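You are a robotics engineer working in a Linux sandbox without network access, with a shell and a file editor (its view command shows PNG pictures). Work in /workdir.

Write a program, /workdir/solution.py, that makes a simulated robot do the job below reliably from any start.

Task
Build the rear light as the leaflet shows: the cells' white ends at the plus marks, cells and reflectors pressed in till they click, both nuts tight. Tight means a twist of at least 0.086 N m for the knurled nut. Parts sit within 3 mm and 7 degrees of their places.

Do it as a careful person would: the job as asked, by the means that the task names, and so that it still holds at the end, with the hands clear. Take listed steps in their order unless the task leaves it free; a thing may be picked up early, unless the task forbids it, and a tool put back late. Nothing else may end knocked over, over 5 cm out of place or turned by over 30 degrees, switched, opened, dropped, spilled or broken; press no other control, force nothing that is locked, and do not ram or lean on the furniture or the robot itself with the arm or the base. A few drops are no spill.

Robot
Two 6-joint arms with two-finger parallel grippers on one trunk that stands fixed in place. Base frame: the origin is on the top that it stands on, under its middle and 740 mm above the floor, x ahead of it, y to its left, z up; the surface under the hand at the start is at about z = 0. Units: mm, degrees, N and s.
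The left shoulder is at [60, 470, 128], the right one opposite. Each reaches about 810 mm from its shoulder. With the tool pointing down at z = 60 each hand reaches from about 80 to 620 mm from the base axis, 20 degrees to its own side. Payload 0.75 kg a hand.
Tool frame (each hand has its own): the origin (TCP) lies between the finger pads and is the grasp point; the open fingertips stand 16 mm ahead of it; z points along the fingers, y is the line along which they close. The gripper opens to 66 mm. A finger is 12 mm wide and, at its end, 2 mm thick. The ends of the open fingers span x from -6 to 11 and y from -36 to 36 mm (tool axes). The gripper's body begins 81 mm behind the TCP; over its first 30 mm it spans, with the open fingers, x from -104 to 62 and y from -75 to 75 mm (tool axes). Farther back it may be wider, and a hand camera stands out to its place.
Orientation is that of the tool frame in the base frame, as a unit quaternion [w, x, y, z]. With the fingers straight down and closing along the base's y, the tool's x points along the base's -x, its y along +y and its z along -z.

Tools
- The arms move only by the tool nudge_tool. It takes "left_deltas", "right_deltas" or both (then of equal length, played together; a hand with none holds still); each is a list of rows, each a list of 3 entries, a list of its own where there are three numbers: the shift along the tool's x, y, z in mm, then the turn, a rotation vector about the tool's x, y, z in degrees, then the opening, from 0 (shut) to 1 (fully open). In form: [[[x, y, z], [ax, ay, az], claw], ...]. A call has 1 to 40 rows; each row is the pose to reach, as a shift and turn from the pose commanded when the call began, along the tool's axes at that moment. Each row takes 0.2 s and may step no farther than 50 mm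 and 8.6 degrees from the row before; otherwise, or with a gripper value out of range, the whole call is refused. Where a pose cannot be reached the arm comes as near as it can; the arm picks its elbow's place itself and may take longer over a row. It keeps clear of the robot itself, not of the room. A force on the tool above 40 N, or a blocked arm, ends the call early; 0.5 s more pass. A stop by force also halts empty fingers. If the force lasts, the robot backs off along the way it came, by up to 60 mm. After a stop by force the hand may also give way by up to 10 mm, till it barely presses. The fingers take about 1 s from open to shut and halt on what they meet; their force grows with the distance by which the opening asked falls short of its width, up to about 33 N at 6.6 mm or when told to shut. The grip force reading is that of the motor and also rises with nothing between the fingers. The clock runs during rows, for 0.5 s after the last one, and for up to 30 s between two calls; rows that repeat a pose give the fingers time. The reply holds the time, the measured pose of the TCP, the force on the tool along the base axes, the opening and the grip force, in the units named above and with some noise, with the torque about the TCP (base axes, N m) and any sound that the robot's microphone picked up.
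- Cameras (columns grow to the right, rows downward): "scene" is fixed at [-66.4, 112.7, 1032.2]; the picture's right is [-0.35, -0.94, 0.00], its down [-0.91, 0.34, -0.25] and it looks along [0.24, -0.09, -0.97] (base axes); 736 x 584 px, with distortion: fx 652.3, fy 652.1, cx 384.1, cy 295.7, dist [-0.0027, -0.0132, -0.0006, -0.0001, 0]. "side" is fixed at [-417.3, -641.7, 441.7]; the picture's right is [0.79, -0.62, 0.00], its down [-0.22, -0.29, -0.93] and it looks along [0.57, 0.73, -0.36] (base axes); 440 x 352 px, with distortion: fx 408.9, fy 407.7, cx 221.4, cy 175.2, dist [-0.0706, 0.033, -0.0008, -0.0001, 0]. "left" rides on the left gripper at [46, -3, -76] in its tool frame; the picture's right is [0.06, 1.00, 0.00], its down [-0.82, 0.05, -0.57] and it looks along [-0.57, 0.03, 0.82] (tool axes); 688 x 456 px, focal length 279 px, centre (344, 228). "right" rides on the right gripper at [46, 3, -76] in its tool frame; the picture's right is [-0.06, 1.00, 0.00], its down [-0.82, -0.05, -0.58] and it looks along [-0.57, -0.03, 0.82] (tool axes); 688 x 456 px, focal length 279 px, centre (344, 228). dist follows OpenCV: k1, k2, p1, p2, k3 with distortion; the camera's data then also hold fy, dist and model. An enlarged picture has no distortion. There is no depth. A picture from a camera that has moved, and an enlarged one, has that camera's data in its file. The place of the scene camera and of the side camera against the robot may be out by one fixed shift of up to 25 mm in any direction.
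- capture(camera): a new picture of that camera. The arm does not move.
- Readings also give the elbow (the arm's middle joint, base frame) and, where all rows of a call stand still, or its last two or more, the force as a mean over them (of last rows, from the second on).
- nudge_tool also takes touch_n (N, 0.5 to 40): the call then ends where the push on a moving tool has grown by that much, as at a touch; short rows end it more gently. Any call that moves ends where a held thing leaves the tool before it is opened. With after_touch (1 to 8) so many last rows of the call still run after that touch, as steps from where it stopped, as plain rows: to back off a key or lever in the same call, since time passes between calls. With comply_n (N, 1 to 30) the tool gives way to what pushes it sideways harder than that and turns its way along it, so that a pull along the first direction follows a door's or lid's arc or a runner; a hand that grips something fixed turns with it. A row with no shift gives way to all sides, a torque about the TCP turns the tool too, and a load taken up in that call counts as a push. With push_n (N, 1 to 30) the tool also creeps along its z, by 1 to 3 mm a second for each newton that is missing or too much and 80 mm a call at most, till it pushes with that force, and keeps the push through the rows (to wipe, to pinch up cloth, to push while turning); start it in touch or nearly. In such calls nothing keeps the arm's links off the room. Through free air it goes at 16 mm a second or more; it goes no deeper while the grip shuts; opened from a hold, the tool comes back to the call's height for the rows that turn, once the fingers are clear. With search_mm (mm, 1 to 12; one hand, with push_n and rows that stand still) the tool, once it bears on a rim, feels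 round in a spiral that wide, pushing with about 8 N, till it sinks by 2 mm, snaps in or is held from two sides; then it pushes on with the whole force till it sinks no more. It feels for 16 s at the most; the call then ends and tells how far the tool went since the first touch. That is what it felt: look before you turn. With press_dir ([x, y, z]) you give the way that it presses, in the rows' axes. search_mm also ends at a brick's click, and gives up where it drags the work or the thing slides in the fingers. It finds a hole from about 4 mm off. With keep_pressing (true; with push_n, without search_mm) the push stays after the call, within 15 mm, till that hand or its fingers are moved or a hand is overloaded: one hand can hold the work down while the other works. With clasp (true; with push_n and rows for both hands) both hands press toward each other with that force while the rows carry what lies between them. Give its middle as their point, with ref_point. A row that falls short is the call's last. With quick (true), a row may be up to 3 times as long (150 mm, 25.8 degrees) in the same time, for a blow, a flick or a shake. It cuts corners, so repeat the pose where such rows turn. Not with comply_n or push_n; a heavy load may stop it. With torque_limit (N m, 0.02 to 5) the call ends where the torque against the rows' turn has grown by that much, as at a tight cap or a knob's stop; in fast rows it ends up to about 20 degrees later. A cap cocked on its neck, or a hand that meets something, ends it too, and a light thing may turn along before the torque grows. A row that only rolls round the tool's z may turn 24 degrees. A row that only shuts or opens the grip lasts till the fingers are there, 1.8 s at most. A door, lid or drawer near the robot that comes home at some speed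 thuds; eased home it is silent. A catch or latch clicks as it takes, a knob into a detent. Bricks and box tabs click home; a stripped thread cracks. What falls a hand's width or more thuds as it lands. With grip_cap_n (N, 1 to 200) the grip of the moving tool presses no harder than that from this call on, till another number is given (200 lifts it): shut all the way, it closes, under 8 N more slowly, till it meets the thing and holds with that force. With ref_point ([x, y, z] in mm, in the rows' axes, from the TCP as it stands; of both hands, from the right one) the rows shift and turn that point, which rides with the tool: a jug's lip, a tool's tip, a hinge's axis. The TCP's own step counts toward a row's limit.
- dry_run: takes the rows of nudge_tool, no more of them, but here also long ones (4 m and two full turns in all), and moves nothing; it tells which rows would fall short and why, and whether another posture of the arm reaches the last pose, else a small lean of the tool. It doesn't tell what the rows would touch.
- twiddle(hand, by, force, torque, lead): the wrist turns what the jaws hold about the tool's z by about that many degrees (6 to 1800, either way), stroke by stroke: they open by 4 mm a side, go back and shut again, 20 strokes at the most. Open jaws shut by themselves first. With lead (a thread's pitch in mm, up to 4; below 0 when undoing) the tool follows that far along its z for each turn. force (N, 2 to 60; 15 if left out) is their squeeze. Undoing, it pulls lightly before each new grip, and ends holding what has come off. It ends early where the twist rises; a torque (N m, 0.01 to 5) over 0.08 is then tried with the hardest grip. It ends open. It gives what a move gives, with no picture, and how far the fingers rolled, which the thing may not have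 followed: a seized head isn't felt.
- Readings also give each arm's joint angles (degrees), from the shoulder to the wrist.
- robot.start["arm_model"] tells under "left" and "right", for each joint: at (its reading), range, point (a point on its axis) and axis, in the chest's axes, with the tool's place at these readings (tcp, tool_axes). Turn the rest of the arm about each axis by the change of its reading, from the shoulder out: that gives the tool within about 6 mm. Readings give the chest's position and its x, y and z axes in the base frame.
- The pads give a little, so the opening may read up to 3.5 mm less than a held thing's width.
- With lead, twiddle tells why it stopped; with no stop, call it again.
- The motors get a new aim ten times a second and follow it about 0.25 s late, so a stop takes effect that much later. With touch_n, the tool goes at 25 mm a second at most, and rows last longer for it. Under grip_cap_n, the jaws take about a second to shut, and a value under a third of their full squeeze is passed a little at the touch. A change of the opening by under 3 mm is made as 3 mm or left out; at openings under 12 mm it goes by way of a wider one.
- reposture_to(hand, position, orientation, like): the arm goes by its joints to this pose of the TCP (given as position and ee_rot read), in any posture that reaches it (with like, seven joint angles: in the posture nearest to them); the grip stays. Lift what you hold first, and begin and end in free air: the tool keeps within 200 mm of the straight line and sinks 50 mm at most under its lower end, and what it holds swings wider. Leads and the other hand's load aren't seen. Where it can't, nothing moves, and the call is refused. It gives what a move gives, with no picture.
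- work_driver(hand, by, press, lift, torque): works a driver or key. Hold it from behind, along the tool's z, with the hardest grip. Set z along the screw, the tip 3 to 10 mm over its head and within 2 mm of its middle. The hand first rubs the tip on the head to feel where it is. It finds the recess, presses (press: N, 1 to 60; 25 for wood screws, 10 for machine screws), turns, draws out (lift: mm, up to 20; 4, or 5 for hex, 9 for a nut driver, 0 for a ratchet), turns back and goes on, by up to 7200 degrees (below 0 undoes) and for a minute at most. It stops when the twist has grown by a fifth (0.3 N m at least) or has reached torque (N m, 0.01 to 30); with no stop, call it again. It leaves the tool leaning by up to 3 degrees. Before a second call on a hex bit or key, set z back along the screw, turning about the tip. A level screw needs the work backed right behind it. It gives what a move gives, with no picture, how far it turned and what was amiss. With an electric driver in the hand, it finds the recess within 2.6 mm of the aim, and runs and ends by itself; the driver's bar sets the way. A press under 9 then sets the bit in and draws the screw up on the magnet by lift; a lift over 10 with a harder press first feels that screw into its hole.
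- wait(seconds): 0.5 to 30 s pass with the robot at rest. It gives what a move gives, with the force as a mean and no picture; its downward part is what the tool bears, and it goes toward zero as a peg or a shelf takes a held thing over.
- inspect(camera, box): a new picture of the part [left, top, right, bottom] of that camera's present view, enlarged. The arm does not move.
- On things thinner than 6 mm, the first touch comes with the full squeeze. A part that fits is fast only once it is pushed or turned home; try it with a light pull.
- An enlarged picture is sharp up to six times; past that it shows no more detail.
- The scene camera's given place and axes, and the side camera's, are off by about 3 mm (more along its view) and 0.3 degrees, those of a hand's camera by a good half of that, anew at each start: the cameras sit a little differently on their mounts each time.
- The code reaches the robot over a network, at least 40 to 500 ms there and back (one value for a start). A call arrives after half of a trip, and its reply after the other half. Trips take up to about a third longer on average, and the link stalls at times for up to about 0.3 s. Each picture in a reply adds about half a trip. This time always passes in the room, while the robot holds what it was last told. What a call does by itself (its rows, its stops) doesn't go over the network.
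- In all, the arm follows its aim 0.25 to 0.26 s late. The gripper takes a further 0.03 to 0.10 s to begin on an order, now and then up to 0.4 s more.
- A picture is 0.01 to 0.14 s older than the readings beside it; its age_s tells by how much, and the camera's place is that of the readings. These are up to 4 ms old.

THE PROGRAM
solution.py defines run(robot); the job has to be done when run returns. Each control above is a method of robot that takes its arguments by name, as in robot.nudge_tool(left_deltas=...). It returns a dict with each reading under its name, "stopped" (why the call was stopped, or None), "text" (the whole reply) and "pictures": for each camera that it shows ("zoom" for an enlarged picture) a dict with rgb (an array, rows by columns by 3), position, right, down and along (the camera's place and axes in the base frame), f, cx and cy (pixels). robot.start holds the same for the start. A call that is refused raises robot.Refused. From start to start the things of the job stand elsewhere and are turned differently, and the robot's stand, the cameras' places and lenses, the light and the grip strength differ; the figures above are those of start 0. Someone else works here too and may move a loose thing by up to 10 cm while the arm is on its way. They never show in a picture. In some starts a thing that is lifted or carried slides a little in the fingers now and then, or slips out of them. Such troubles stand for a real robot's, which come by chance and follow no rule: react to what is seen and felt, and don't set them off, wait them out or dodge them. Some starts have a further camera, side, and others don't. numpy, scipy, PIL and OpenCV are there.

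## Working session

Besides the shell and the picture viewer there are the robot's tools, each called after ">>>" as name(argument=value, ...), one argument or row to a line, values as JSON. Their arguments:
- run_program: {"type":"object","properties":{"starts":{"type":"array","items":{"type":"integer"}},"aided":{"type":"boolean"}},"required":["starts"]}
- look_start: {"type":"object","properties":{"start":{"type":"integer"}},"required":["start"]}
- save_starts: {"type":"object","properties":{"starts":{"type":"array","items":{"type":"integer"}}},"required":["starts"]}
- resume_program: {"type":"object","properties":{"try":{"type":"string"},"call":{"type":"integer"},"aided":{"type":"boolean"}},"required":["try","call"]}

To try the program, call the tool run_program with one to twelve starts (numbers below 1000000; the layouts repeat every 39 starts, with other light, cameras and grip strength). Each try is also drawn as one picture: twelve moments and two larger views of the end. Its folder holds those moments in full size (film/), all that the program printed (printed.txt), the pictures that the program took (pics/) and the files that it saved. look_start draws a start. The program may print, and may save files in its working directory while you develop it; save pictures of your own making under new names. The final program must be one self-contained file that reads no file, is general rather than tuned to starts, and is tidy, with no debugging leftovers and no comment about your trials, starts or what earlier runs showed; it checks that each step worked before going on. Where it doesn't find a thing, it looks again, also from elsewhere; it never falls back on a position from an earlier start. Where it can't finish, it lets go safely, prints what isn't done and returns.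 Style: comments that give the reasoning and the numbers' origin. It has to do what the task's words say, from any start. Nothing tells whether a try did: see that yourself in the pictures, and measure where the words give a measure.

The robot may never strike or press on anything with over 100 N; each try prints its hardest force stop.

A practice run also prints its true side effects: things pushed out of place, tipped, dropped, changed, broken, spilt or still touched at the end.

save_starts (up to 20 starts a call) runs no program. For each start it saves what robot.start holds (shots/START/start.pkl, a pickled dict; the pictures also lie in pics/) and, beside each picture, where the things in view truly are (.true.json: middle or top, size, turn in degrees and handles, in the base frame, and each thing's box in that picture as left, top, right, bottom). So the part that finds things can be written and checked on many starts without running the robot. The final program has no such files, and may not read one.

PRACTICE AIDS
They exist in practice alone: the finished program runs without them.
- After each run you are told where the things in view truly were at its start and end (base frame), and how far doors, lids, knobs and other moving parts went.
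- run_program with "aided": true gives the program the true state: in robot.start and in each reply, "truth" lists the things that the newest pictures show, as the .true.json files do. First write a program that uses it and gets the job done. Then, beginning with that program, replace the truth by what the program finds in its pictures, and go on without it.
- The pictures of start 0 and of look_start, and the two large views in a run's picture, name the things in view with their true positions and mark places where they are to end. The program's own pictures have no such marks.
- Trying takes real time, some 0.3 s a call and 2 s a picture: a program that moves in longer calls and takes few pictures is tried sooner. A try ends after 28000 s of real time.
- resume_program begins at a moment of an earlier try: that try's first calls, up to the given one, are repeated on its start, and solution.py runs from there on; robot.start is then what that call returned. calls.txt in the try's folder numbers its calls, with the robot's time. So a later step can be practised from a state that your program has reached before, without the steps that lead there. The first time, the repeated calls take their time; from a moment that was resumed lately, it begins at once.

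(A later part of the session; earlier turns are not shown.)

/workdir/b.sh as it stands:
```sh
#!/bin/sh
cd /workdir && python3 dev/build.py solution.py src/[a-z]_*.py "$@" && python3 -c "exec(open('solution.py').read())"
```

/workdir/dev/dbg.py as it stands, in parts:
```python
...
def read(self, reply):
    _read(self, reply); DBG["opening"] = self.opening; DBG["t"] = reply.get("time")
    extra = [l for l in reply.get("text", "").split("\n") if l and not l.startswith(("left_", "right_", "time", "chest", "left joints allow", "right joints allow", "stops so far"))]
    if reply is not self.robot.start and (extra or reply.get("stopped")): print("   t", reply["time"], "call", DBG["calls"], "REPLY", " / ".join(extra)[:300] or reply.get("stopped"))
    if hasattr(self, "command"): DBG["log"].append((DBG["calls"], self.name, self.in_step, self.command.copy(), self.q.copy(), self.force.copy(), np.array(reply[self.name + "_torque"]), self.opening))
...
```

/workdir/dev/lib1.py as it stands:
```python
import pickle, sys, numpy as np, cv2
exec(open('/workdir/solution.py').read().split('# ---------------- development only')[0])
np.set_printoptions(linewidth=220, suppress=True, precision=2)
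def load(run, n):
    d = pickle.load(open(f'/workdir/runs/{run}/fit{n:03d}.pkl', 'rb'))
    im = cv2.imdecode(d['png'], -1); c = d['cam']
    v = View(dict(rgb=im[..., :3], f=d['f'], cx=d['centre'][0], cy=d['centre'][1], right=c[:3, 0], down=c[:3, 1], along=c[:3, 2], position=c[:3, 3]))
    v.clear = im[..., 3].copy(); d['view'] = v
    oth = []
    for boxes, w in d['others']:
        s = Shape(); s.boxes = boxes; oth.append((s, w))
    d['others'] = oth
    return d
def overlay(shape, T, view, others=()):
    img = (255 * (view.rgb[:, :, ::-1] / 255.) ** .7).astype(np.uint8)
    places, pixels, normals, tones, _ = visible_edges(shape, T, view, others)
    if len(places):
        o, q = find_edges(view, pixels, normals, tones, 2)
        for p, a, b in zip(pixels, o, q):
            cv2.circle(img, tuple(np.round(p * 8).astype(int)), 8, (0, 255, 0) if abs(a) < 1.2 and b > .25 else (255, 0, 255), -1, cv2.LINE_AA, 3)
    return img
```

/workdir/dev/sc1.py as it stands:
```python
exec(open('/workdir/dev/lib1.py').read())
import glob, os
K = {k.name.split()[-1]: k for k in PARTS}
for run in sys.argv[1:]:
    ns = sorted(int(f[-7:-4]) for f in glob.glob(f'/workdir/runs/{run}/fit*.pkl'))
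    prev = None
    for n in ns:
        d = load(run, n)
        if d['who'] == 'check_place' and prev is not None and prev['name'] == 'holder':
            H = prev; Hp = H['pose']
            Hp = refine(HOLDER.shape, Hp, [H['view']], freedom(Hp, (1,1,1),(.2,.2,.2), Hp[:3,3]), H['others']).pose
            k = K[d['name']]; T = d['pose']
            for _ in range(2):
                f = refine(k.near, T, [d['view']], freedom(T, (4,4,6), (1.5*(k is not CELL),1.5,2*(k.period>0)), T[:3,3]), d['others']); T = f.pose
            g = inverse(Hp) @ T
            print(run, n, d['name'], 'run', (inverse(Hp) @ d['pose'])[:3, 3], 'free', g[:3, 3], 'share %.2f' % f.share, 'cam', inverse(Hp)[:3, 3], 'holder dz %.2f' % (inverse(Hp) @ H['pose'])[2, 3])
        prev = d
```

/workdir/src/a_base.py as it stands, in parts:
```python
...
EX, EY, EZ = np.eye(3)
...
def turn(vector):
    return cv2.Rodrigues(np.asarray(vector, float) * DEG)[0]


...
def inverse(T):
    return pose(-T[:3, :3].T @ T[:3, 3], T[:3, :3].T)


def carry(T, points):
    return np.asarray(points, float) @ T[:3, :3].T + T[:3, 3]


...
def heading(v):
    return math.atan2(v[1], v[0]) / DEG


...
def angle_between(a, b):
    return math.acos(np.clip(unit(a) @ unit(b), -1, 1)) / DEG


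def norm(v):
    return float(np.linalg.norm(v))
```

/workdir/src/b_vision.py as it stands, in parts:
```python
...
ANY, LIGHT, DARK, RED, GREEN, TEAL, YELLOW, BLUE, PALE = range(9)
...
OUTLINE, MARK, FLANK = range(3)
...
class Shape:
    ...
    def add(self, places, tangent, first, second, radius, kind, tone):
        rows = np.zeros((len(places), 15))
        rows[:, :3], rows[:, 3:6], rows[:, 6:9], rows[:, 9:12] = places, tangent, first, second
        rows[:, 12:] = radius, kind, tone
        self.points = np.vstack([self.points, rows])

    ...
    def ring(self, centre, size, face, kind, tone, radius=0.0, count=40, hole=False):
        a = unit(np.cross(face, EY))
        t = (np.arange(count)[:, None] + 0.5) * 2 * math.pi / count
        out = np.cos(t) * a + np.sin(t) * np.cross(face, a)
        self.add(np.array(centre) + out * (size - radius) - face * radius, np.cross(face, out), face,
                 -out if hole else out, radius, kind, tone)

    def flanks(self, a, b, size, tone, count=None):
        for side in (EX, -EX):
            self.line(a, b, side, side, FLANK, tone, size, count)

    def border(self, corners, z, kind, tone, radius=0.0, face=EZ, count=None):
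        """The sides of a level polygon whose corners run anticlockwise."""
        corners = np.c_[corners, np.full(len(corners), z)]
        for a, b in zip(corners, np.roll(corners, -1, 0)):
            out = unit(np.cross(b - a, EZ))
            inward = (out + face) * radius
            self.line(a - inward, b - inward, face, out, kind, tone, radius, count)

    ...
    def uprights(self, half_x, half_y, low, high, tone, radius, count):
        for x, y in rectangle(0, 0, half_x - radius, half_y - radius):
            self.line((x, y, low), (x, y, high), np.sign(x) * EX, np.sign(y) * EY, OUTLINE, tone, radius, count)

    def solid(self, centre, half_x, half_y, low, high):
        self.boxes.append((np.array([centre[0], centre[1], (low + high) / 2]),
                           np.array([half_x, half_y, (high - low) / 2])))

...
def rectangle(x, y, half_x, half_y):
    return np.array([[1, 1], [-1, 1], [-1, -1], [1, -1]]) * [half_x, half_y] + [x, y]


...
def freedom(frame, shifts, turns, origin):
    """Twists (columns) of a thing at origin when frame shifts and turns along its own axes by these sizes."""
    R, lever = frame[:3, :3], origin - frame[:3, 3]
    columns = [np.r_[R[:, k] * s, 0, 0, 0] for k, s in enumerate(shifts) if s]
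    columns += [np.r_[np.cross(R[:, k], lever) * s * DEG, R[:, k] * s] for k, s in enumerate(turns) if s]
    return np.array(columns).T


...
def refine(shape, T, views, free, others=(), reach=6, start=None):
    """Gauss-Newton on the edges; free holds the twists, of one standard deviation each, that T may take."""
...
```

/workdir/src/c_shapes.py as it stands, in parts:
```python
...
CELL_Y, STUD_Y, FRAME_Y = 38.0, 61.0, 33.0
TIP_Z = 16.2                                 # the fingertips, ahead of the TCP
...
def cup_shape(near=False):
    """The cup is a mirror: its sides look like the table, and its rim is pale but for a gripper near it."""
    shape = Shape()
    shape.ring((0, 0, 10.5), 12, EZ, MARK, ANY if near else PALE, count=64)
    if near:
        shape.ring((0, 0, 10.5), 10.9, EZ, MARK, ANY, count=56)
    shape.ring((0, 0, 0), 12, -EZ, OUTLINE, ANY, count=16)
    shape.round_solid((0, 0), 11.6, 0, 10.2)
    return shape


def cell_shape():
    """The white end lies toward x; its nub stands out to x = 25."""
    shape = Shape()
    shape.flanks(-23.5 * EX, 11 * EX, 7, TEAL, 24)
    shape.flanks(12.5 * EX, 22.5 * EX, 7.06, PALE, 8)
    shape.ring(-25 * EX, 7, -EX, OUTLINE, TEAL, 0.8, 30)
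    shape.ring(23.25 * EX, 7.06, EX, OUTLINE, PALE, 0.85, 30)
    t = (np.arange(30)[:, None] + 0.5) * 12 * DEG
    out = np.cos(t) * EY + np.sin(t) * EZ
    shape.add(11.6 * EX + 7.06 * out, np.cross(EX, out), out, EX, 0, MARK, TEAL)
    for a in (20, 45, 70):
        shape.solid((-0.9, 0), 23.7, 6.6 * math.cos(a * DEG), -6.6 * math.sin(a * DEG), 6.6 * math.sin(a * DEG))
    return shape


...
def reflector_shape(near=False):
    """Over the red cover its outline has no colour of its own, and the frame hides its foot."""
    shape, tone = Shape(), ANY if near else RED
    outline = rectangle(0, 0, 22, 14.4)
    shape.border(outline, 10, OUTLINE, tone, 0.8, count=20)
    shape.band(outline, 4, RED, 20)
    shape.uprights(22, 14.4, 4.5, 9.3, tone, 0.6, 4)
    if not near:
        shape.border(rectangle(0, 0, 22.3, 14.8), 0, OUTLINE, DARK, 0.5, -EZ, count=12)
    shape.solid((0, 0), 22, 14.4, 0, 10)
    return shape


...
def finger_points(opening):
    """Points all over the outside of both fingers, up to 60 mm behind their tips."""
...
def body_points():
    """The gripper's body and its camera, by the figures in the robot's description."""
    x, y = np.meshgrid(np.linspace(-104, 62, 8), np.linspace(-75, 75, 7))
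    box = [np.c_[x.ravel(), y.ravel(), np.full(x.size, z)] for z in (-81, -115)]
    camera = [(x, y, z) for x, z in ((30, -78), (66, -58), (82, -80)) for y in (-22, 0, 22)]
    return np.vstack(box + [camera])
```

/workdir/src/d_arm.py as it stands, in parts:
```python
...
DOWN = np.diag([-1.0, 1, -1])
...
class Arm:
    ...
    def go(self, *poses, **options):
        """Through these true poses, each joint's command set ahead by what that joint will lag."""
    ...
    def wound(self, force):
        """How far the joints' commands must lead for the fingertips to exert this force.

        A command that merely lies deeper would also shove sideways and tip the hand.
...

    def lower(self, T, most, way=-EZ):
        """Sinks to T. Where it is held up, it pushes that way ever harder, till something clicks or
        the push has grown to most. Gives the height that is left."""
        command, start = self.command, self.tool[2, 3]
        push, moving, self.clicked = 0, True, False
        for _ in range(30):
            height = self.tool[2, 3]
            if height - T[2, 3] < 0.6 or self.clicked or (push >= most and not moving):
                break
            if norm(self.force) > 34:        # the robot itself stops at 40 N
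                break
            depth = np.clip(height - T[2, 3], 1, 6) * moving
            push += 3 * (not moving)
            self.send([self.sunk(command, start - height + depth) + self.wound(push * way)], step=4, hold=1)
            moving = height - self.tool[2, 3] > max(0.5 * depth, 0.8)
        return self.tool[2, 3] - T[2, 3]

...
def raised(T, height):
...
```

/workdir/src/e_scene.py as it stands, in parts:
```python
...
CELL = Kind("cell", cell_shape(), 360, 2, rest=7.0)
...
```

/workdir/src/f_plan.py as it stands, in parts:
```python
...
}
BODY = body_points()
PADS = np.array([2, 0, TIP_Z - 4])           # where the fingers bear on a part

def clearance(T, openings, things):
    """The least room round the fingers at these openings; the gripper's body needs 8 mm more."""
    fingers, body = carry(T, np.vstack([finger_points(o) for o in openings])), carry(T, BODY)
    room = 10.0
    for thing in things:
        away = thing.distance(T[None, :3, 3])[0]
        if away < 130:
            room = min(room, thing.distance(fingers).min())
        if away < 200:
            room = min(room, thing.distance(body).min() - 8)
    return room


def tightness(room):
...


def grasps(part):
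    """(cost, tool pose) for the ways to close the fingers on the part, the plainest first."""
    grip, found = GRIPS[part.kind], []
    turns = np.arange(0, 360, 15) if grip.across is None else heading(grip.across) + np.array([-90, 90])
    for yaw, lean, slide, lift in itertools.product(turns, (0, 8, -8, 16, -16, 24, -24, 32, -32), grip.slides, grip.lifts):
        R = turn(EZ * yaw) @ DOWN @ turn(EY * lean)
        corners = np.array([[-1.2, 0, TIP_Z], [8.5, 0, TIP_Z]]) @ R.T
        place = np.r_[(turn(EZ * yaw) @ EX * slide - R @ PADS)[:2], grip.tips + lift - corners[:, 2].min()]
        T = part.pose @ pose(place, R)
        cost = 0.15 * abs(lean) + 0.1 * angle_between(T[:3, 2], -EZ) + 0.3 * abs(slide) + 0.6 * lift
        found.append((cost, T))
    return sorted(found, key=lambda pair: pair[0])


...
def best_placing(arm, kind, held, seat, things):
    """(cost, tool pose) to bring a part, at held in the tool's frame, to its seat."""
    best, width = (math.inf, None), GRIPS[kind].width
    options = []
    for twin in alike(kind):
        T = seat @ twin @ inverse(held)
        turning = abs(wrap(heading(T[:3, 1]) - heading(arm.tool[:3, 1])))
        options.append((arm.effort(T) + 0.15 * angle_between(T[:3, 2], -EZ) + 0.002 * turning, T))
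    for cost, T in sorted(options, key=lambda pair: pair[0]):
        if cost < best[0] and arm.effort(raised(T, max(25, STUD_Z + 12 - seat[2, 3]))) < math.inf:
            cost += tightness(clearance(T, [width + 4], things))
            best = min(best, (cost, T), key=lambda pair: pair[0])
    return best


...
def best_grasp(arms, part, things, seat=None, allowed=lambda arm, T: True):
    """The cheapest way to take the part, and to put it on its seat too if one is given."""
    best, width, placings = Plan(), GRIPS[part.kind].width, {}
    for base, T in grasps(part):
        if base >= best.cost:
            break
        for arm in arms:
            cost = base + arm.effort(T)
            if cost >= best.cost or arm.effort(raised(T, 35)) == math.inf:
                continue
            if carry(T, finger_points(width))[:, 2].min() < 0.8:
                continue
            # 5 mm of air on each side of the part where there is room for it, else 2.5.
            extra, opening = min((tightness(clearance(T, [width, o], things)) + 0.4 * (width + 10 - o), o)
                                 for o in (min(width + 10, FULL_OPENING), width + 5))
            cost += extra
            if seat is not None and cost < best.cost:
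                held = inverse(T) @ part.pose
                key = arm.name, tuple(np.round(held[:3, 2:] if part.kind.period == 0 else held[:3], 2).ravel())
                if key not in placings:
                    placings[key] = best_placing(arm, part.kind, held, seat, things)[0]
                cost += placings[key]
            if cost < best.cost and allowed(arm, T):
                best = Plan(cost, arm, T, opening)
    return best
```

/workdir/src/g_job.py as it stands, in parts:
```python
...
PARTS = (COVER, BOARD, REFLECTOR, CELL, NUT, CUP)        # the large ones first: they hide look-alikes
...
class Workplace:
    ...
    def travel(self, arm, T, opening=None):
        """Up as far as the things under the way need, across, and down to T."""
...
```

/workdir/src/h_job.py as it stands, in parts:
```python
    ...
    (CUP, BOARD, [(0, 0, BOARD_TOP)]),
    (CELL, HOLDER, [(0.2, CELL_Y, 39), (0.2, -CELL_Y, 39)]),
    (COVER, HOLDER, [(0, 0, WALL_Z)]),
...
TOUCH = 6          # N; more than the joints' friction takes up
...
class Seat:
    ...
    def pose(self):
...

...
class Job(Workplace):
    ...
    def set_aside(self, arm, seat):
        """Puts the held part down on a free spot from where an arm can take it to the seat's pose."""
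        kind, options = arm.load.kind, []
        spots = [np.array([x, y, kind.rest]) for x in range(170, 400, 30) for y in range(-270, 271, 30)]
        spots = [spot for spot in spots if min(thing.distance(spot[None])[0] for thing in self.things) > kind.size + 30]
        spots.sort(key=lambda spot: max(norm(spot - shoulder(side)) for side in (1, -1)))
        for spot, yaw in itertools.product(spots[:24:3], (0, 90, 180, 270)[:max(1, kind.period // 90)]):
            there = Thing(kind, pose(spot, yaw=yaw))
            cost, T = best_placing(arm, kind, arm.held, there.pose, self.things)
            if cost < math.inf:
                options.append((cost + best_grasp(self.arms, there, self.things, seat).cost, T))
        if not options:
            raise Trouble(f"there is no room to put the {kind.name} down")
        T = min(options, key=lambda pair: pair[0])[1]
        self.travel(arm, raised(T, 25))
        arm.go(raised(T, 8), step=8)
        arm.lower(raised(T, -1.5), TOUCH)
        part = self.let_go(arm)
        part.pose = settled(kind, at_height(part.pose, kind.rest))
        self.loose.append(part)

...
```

```bash
cd /workdir && python3 - <<'EOF'
import re
def sub(path, a, b, n=1):
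    s = open(path).read(); assert s.count(a) >= 1, (path, a); open(path, 'w').write(s.replace(a, b, n))
p = 'src/c_shapes.py'
sub(p, '''    shape.flanks(-23.5 * EX, 11 * EX, 7, TEAL, 24)
    shape.flanks(12.5 * EX, 22.5 * EX, 7.06, PALE, 8)
    shape.ring(-25 * EX, 7, -EX, OUTLINE, TEAL, 0.8, 30)
    shape.ring(23.25 * EX, 7.06, EX, OUTLINE, PALE, 0.85, 30)''', '''    shape.flanks(-23.5 * EX, 11 * EX, 7.13, TEAL, 24)
    shape.flanks(12.5 * EX, 22.5 * EX, 7.16, PALE, 8)
    shape.ring(-25.15 * EX, 7.13, -EX, OUTLINE, TEAL, 0.8, 30)
    shape.ring(23.9 * EX, 7.16, EX, OUTLINE, PALE, 0.85, 30)''')
sub(p, 'shape.add(11.6 * EX + 7.06 * out', 'shape.add(11.9 * EX + 7.16 * out')
sub(p, '''    outline = rectangle(0, 0, 22, 14.4)
    shape.border(outline, 10''', '''    outline = rectangle(0, 0, 21.66, 14.17)
    shape.border(outline, 10''')
sub(p, 'shape.uprights(22, 14.4, 4.5', 'shape.uprights(21.66, 14.17, 4.5')
sub(p, 'rectangle(0, 0, 22.3, 14.8)', 'rectangle(0, 0, 22, 14.5)')
sub(p, 'shape.solid((0, 0), 22, 14.4, 0, 10)', 'shape.solid((0, 0), 21.6, 14.1, 0, 10)')
sub(p, 'shape.ring((0, 0, 10.5), 12, EZ, MARK', 'shape.ring((0, 0, 10.5), 12.1, EZ, MARK')
sub(p, 'shape.ring((0, 0, 10.5), 10.9, EZ', 'shape.ring((0, 0, 10.5), 11, EZ')
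sub(p, 'shape.ring((0, 0, 0), 12, -EZ, OUTLINE, ANY, count=16)', 'shape.ring((0, 0, 0), 12.1, -EZ, OUTLINE, ANY, count=16)')
sub('src/h_job.py', '[(0.2, CELL_Y, 39), (0.2, -CELL_Y, 39)]', '[(0, CELL_Y, 39.3), (0, -CELL_Y, 39.3)]')
EOF
./b.sh dev/dbg.py; python3 dev/sc1.py 027_start5 027_start17 027_start8 | sort -k3,3 -s | grep -v "nut\|board\|cover" | cut -c1-20,50-150
cat > dev/sc2.py <<'EOF'
# close "measure" fits redone with a free height: where the table's parts appear, by the arm's calibration before them
exec(open('/workdir/dev/lib1.py').read())
import glob
K = {k.name.split()[-1]: k for k in PARTS}
for run in sys.argv[1:]:
    ns = sorted(int(f[-7:-4]) for f in glob.glob(f'/workdir/runs/{run}/fit*.pkl'))
    prev = None
    for n in ns:
        d = load(run, n)
        if d['who'] == 'measure' and prev['who'] == 'measure':
            k = K[d['name']]; out = []
            for e, sh in ((prev, k.shape), (d, k.near)):
                T = e['pose']
                for _ in range(2):
                    f = refine(sh, T, [e['view']], freedom(T, (4,4,6), (.5*(k is not CELL),.5 + 5 * (k is CELL),2*(k.period>0)), T[:3,3]), e['others']); T = f.pose
                out.append((inverse(prev['prior']) @ T)[2, 3])
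            print(run, n, d['name'], 'above prior: wide %.2f close %.2f' % tuple(out), 'share %.2f' % f.share)
        prev = d
EOF
python3 dev/sc2.py 027_start5 027_start17 027_start8 | sort -k3,3 -s
```

```text
027_start5 33 cell re [  0.51 -38.07  38.33] share 1.00 cam [-42.53 -17.66 167.85] holder dz -0.02
027_start5 47 cell r 0.92 38.02 42.43] share 0.96 cam [-45.56  17.8  167.13] holder dz 0.02
027_start17 31 cell [ 1.32 38.18 39.47] share 1.00 cam [-41.71  17.53 170.5 ] holder dz 0.02
027_start17 39 cell ee [ -0.97 -38.11  39.69] share 0.94 cam [ 49.38 -18.69 167.16] holder dz 0.02
027_start8 32 cell re [ -0.58 -38.19  43.5 ] share 0.99 cam [ 42.01 -17.24 170.53] holder dz 0.02
027_start8 40 cell r-0.56 37.8  41.93] share 0.78 cam [ 48.62  23.14 173.18] holder dz 0.02
027_start8 42 cell r-0.13 37.83 41.66] share 0.92 cam [-22.56  75.45 171.49] holder dz 0.02
027_start5 25 cup ru0.52 -1.3  38.9 ] share 1.00 cam [-43.48  -0.4  171.75] holder dz 0.00
027_start17 22 cup r 1.33 -0.14 39.25] share 1.00 cam [-40.93  -3.7  171.85] holder dz 0.01
027_start8 22 cup ru1.33 -0.59 38.7 ] share 0.94 cam [-16.79  -4.73 182.4 ] holder dz -0.03
027_start5 101 refle7] free [  0.14 -31.97  57.62] share 0.97 cam [ -0.52 -74.87 169.43] holder dz -0.19
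027_start5 114 reflefree [ 0.1  32.37 57.55] share 0.91 cam [ -2.   -13.23 167.65] holder dz 0.07
027_start17 97 reflefree [ 0.06 33.1  57.36] share 0.94 cam [ -2.1   -9.78 170.52] holder dz -0.10
027_start17 106 refl53] free [ -0.61 -34.95  57.2 ] share 0.98 cam [ -2.92 -77.61 171.62] holder dz -0.13
027_start17 108 refl69] free [ -0.4  -35.34  57.34] share 1.00 cam [-21.03 -70.68 171.21] holder dz -0.16
027_start17 110 refl47] free [ -0.17 -35.08  58.12] share 0.99 cam [-20.68 -70.94 171.92] holder dz -0.25
027_start17 112 refl81] free [ -0.29 -35.33  57.42] share 0.98 cam [-19.83 -70.64 170.1 ] holder dz -0.21
027_start17 123 refl84] free [ -0.37 -31.89  57.47] share 0.94 cam [ -2.48 -75.34 172.5 ] holder dz -0.10
027_start5 8 board above prior: wide 1.54 close 1.41 share 0.91
027_start17 8 board above prior: wide 1.21 close 0.88 share 0.91
027_start8 8 board above prior: wide -0.14 close 0.42 share 0.86
027_start5 27 cell above prior: wide -0.63 close 0.21 share 1.00
027_start5 41 cell above prior: wide 2.35 close 4.16 share 0.97
027_start17 24 cell above prior: wide -1.63 close -0.65 share 0.97
027_start17 33 cell above prior: wide 0.87 close 3.21 share 0.90
027_start8 24 cell above prior: wide 1.23 close 2.40 share 0.97
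027_start8 34 cell above prior: wide -1.35 close -0.24 share 0.95
027_start8 50 cell above prior: wide -1.04 close -1.11 share 0.93
027_start5 49 cover above prior: wide -0.96 close -0.98 share 0.81
027_start17 47 cover above prior: wide -0.53 close -0.65 share 0.91
027_start5 16 cup above prior: wide -6.16 close -0.41 share 0.98
027_start5 19 cup above prior: wide -3.84 close -0.65 share 0.96
027_start17 16 cup above prior: wide -6.57 close -0.66 share 0.98
027_start8 16 cup above prior: wide 2.00 close -0.39 share 1.00
027_start5 60 nut above prior: wide -1.86 close -0.81 share 0.98
027_start5 74 nut above prior: wide -0.97 close -2.02 share 0.96
027_start17 55 nut above prior: wide -2.04 close -0.23 share 1.00
027_start17 72 nut above prior: wide -1.57 close -0.99 share 1.00
027_start5 88 reflector above prior: wide -1.01 close -1.49 share 1.00
027_start5 89 reflector above prior: wide -1.04 close -0.77 share 0.94
027_start5 90 reflector above prior: wide -0.14 close -0.05 share 1.00
027_start5 103 reflector above prior: wide -0.09 close 0.32 share 1.00
027_start17 86 reflector above prior: wide -0.37 close -0.69 share 1.00
027_start17 99 reflector above prior: wide -1.00 close -1.59 share 0.95
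027_start17 114 reflector above prior: wide 3.26 close 0.17 share 0.97
```

```bash
cd /workdir && cat > dev/sub.py <<'EOF'
def sub(path, a, b, n=1):
    path = '/workdir/' + path
    s = open(path).read(); assert s.count(a) >= 1, (path, a); open(path, 'w').write(s.replace(a, b, n))
EOF
python3 - <<'EOF'
exec(open('dev/sub.py').read())
p = 'src/f_plan.py'
sub(p, '''    room = 10.0
    for thing in things:''', '''    room = min(10.0, body[:, 2].min() - 8)   # over the table
    for thing in things:''')
sub(p, '''    for yaw, lean, slide, lift in itertools.product(turns, (0, 8, -8, 16, -16, 24, -24, 32, -32), grip.slides, grip.lifts):
        R = turn(EZ * yaw) @ DOWN @ turn(EY * lean)
        corners = np.array([[-1.2, 0, TIP_Z], [8.5, 0, TIP_Z]]) @ R.T
        place = np.r_[(turn(EZ * yaw) @ EX * slide - R @ PADS)[:2], grip.tips + lift - corners[:, 2].min()]
        T = part.pose @ pose(place, R)
        cost = 0.15 * abs(lean) + 0.1 * angle_between(T[:3, 2], -EZ) + 0.3 * abs(slide) + 0.6 * lift
        found.append((cost, T))
''', '''    for yaw, lean, slide, lift in itertools.product(turns, LEANS, grip.slides, grip.lifts):
        R = turn(EZ * yaw) @ DOWN @ turn(EY * lean)
        corners = np.array([[-1.2, 0, TIP_Z], [8.5, 0, TIP_Z]]) @ R.T
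        place = np.r_[(turn(EZ * yaw) @ EX * slide - R @ PADS)[:2], grip.tips + lift - corners[:, 2].min()]
        for roll in (0, 12, -12) if part.kind is CELL else (0,):
            T = part.pose @ pose(R=turn(EX * roll)) @ pose(place, R)
            cost = 0.15 * abs(lean) + 0.1 * angle_between(T[:3, 2], -EZ) + 0.3 * abs(slide) + 0.6 * lift
            found.append((cost, T))
''')
sub(p, '''BODY = body_points()
''', '''LEANS = (0, 8, -8, 16, -16, 24, -24, 32, -32)            # of the hand, about the line that the fingers close along
BODY = body_points()
''')
sub(p, 'cost += tightness(clearance(T, [width + 4], things))', 'cost += tightness(clearance(raised(T, 1), [width + 4], things))')
p = 'src/d_arm.py'
sub(p, '''    def lower(self, T, most, way=-EZ):
        """Sinks to T. Where it is held up, it pushes that way ever harder, till something clicks or
        the push has grown to most. Gives the height that is left."""''', '''    def lower(self, T, most):
        """Sinks to T. Where it is held up, it pushes ever harder, till something clicks or the push
        has grown to most. Gives the height that is left."""''')
sub(p, '''            if height - T[2, 3] < 0.6 or self.clicked or (push >= most and not moving):
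                break
            if norm(self.force) > 34:        # the robot itself stops at 40 N
                break
''', '''            if height - T[2, 3] < 0.6 or self.clicked or norm(self.force) > 34:      # the robot stops at 40 N
                break
            # Up to 7 N, it may be nothing but a sticking joint that holds the hand up.
            if not moving and push >= most + 9 * (self.force[2] < 7):
                break
''')
sub(p, 'self.wound(push * way)]', 'self.wound(-push * EZ)]')
p = 'src/h_job.py'
sub(p, '''        kind, options = arm.load.kind, []
''', '''        kind, options = arm.load.kind, []
        # One that has swung far in the fingers is not set down level: it swings back as it meets the table.
        swing = heading((-arm.held[2, 2], arm.held[0, 2]))
        held = pose(PADS, turn(EY * (swing - np.clip(swing, -32, 32)))) @ pose(-PADS) @ arm.held
''')
sub(p, 'cost, T = best_placing(arm, kind, arm.held, there.pose, self.things)', 'cost, T = best_placing(arm, kind, held, there.pose, self.things)')
sub(p, '''        self.travel(arm, raised(T, 25))
        arm.go(raised(T, 8), step=8)
        arm.lower(raised(T, -1.5), TOUCH)
''', '''        self.travel(arm, raised(T, 20 - carry(T @ arm.held, kind.shape.points[:, :3])[:, 2].min()))
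        arm.lower(raised(T, -1.5), TOUCH)
''')
EOF
grep -n "def raised" src/*.py; ./b.sh dev/dbg.py; sed -n 1,60p dev/pl1.py
```

```text
src/d_arm.py:347:def raised(T, height):
import glob,sys,geo,pickle,time,json
for f in sorted(glob.glob('/workdir/src/[a-z]_*.py')): exec(open(f).read())
np.set_printoptions(linewidth=200,suppress=True,precision=1)
N={'diode board':BOARD,'mirror cup':CUP,'battery cell':CELL,'light cover':COVER,'knurled nut':NUT,'prism reflector':REFLECTOR}
class R: pass
for s in map(int,sys.argv[1:]):
    t0=time.time(); r=R(); r.start=geo.start(s); job=Job(r); tr=geo.truth(s)
    v=View(r.start['pictures']['scene']); H=find(HOLDER,v,v.pose,area=np.array([[60,-200],[440,200]]),height=15,tries=2)[0]
    job.holder=Thing(HOLDER,pose((*H.pose[:2,3],0))); job.fixed+=[job.holder,Thing(TRAY,pose((*(H.pose[:2,3]+[59,220]),0)))]
    for t in tr:
        c=np.array(t['centre'])
        if t['name'] in N:
            k=N[t['name']]; T=pose((*c[:2],c[2] if k is CELL else 0),yaw=t['yaw']+90)
            job.loose.append(Thing(k,T))
        elif 'leaflet' in t['name']: job.fixed.append(Thing(LEAFLET,pose((c[0]-96,c[1],0),yaw=t['yaw']+90)))
    line=f"{s} H{H.pose[:2,3].round()} {H.quality:.2f} n{len(job.loose)} "
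    for kind,carrier,places in STEPS:
        base=next(t for t in job.things if t.kind is carrier); seats=[Seat(kind,base,p) for p in places]
        while seats:
            ps=[(best_grasp(job.arms,p,job.apart_from(p),q.pose),p,q) for p in job.loose if p.kind is kind for q in seats]
            if not ps: part=Thing(kind,pose()); seat=seats[0]; line+=f"| {kind.name[:3]} none "
            else:
                plan,part,seat=min(ps,key=lambda x:x[0].cost)
                if plan.arm: line+=f"| {kind.name.split()[-1][:3]} {plan.arm.name[0]} {plan.cost:.0f}/{angle_between(plan.grasp[:3,2],-EZ):.0f} "
                else: line+=f"| {kind.name.split()[-1][:3]} RELAY({best_grasp(job.arms,part,job.apart_from(part)).cost:.0f}) "
                job.loose.remove(part)
            part.pose=seat.pose; job.fitted.append(part); seats.remove(seat)
            if kind is NUT:
                P=seat.pose[:3,3]+22*EZ; line+="t%.0f "%min(a.effort(T)+a.effort(raised(T,30)) for a in job.arms for T in [hand_pose(*P,heading(P-shoulder(a.side)))])
    print(line,f"{time.time()-t0:.0f}s",flush=True)
```

```bash
cd /workdir && python3 - <<'EOF'
exec(open('dev/sub.py').read())
sub('src/f_plan.py', 'if carry(T, finger_points(width))[:, 2].min() < 0.8:', 'if carry(T, finger_points(width + 10))[:, 2].min() < 0.8:')
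EOF
./b.sh dev/dbg.py; cd dev && python3 pl1.py 8 18 33
```

```text
8 H[266.  12.] 0.76 n9 | boa l 0/0 | cup r 6/16 | cel l 2/0 | cel l 2/0 | cov r 1/0 | nut r 0/0 t0 | nut r 4/8 t0 | ref r 0/0 | ref r 1/0  11s
18 H[256.  61.] 0.76 n9 | boa l 0/0 | cup l 0/0 | cel l 2/0 | cel l 2/0 | cov r 3/0 | nut l 0/0 t0 | nut r 3/8 t0 | ref r 0/0 | ref r 7/16  10s
33 H[315.   7.] 0.78 n9 | boa l 0/0 | cup l 0/0 | cel l 2/0 | cel l 2/0 | cov r 1/0 | nut r 0/0 t0 | nut r 16/16 t0 | ref r 0/0 | ref r 3/8  18s
```

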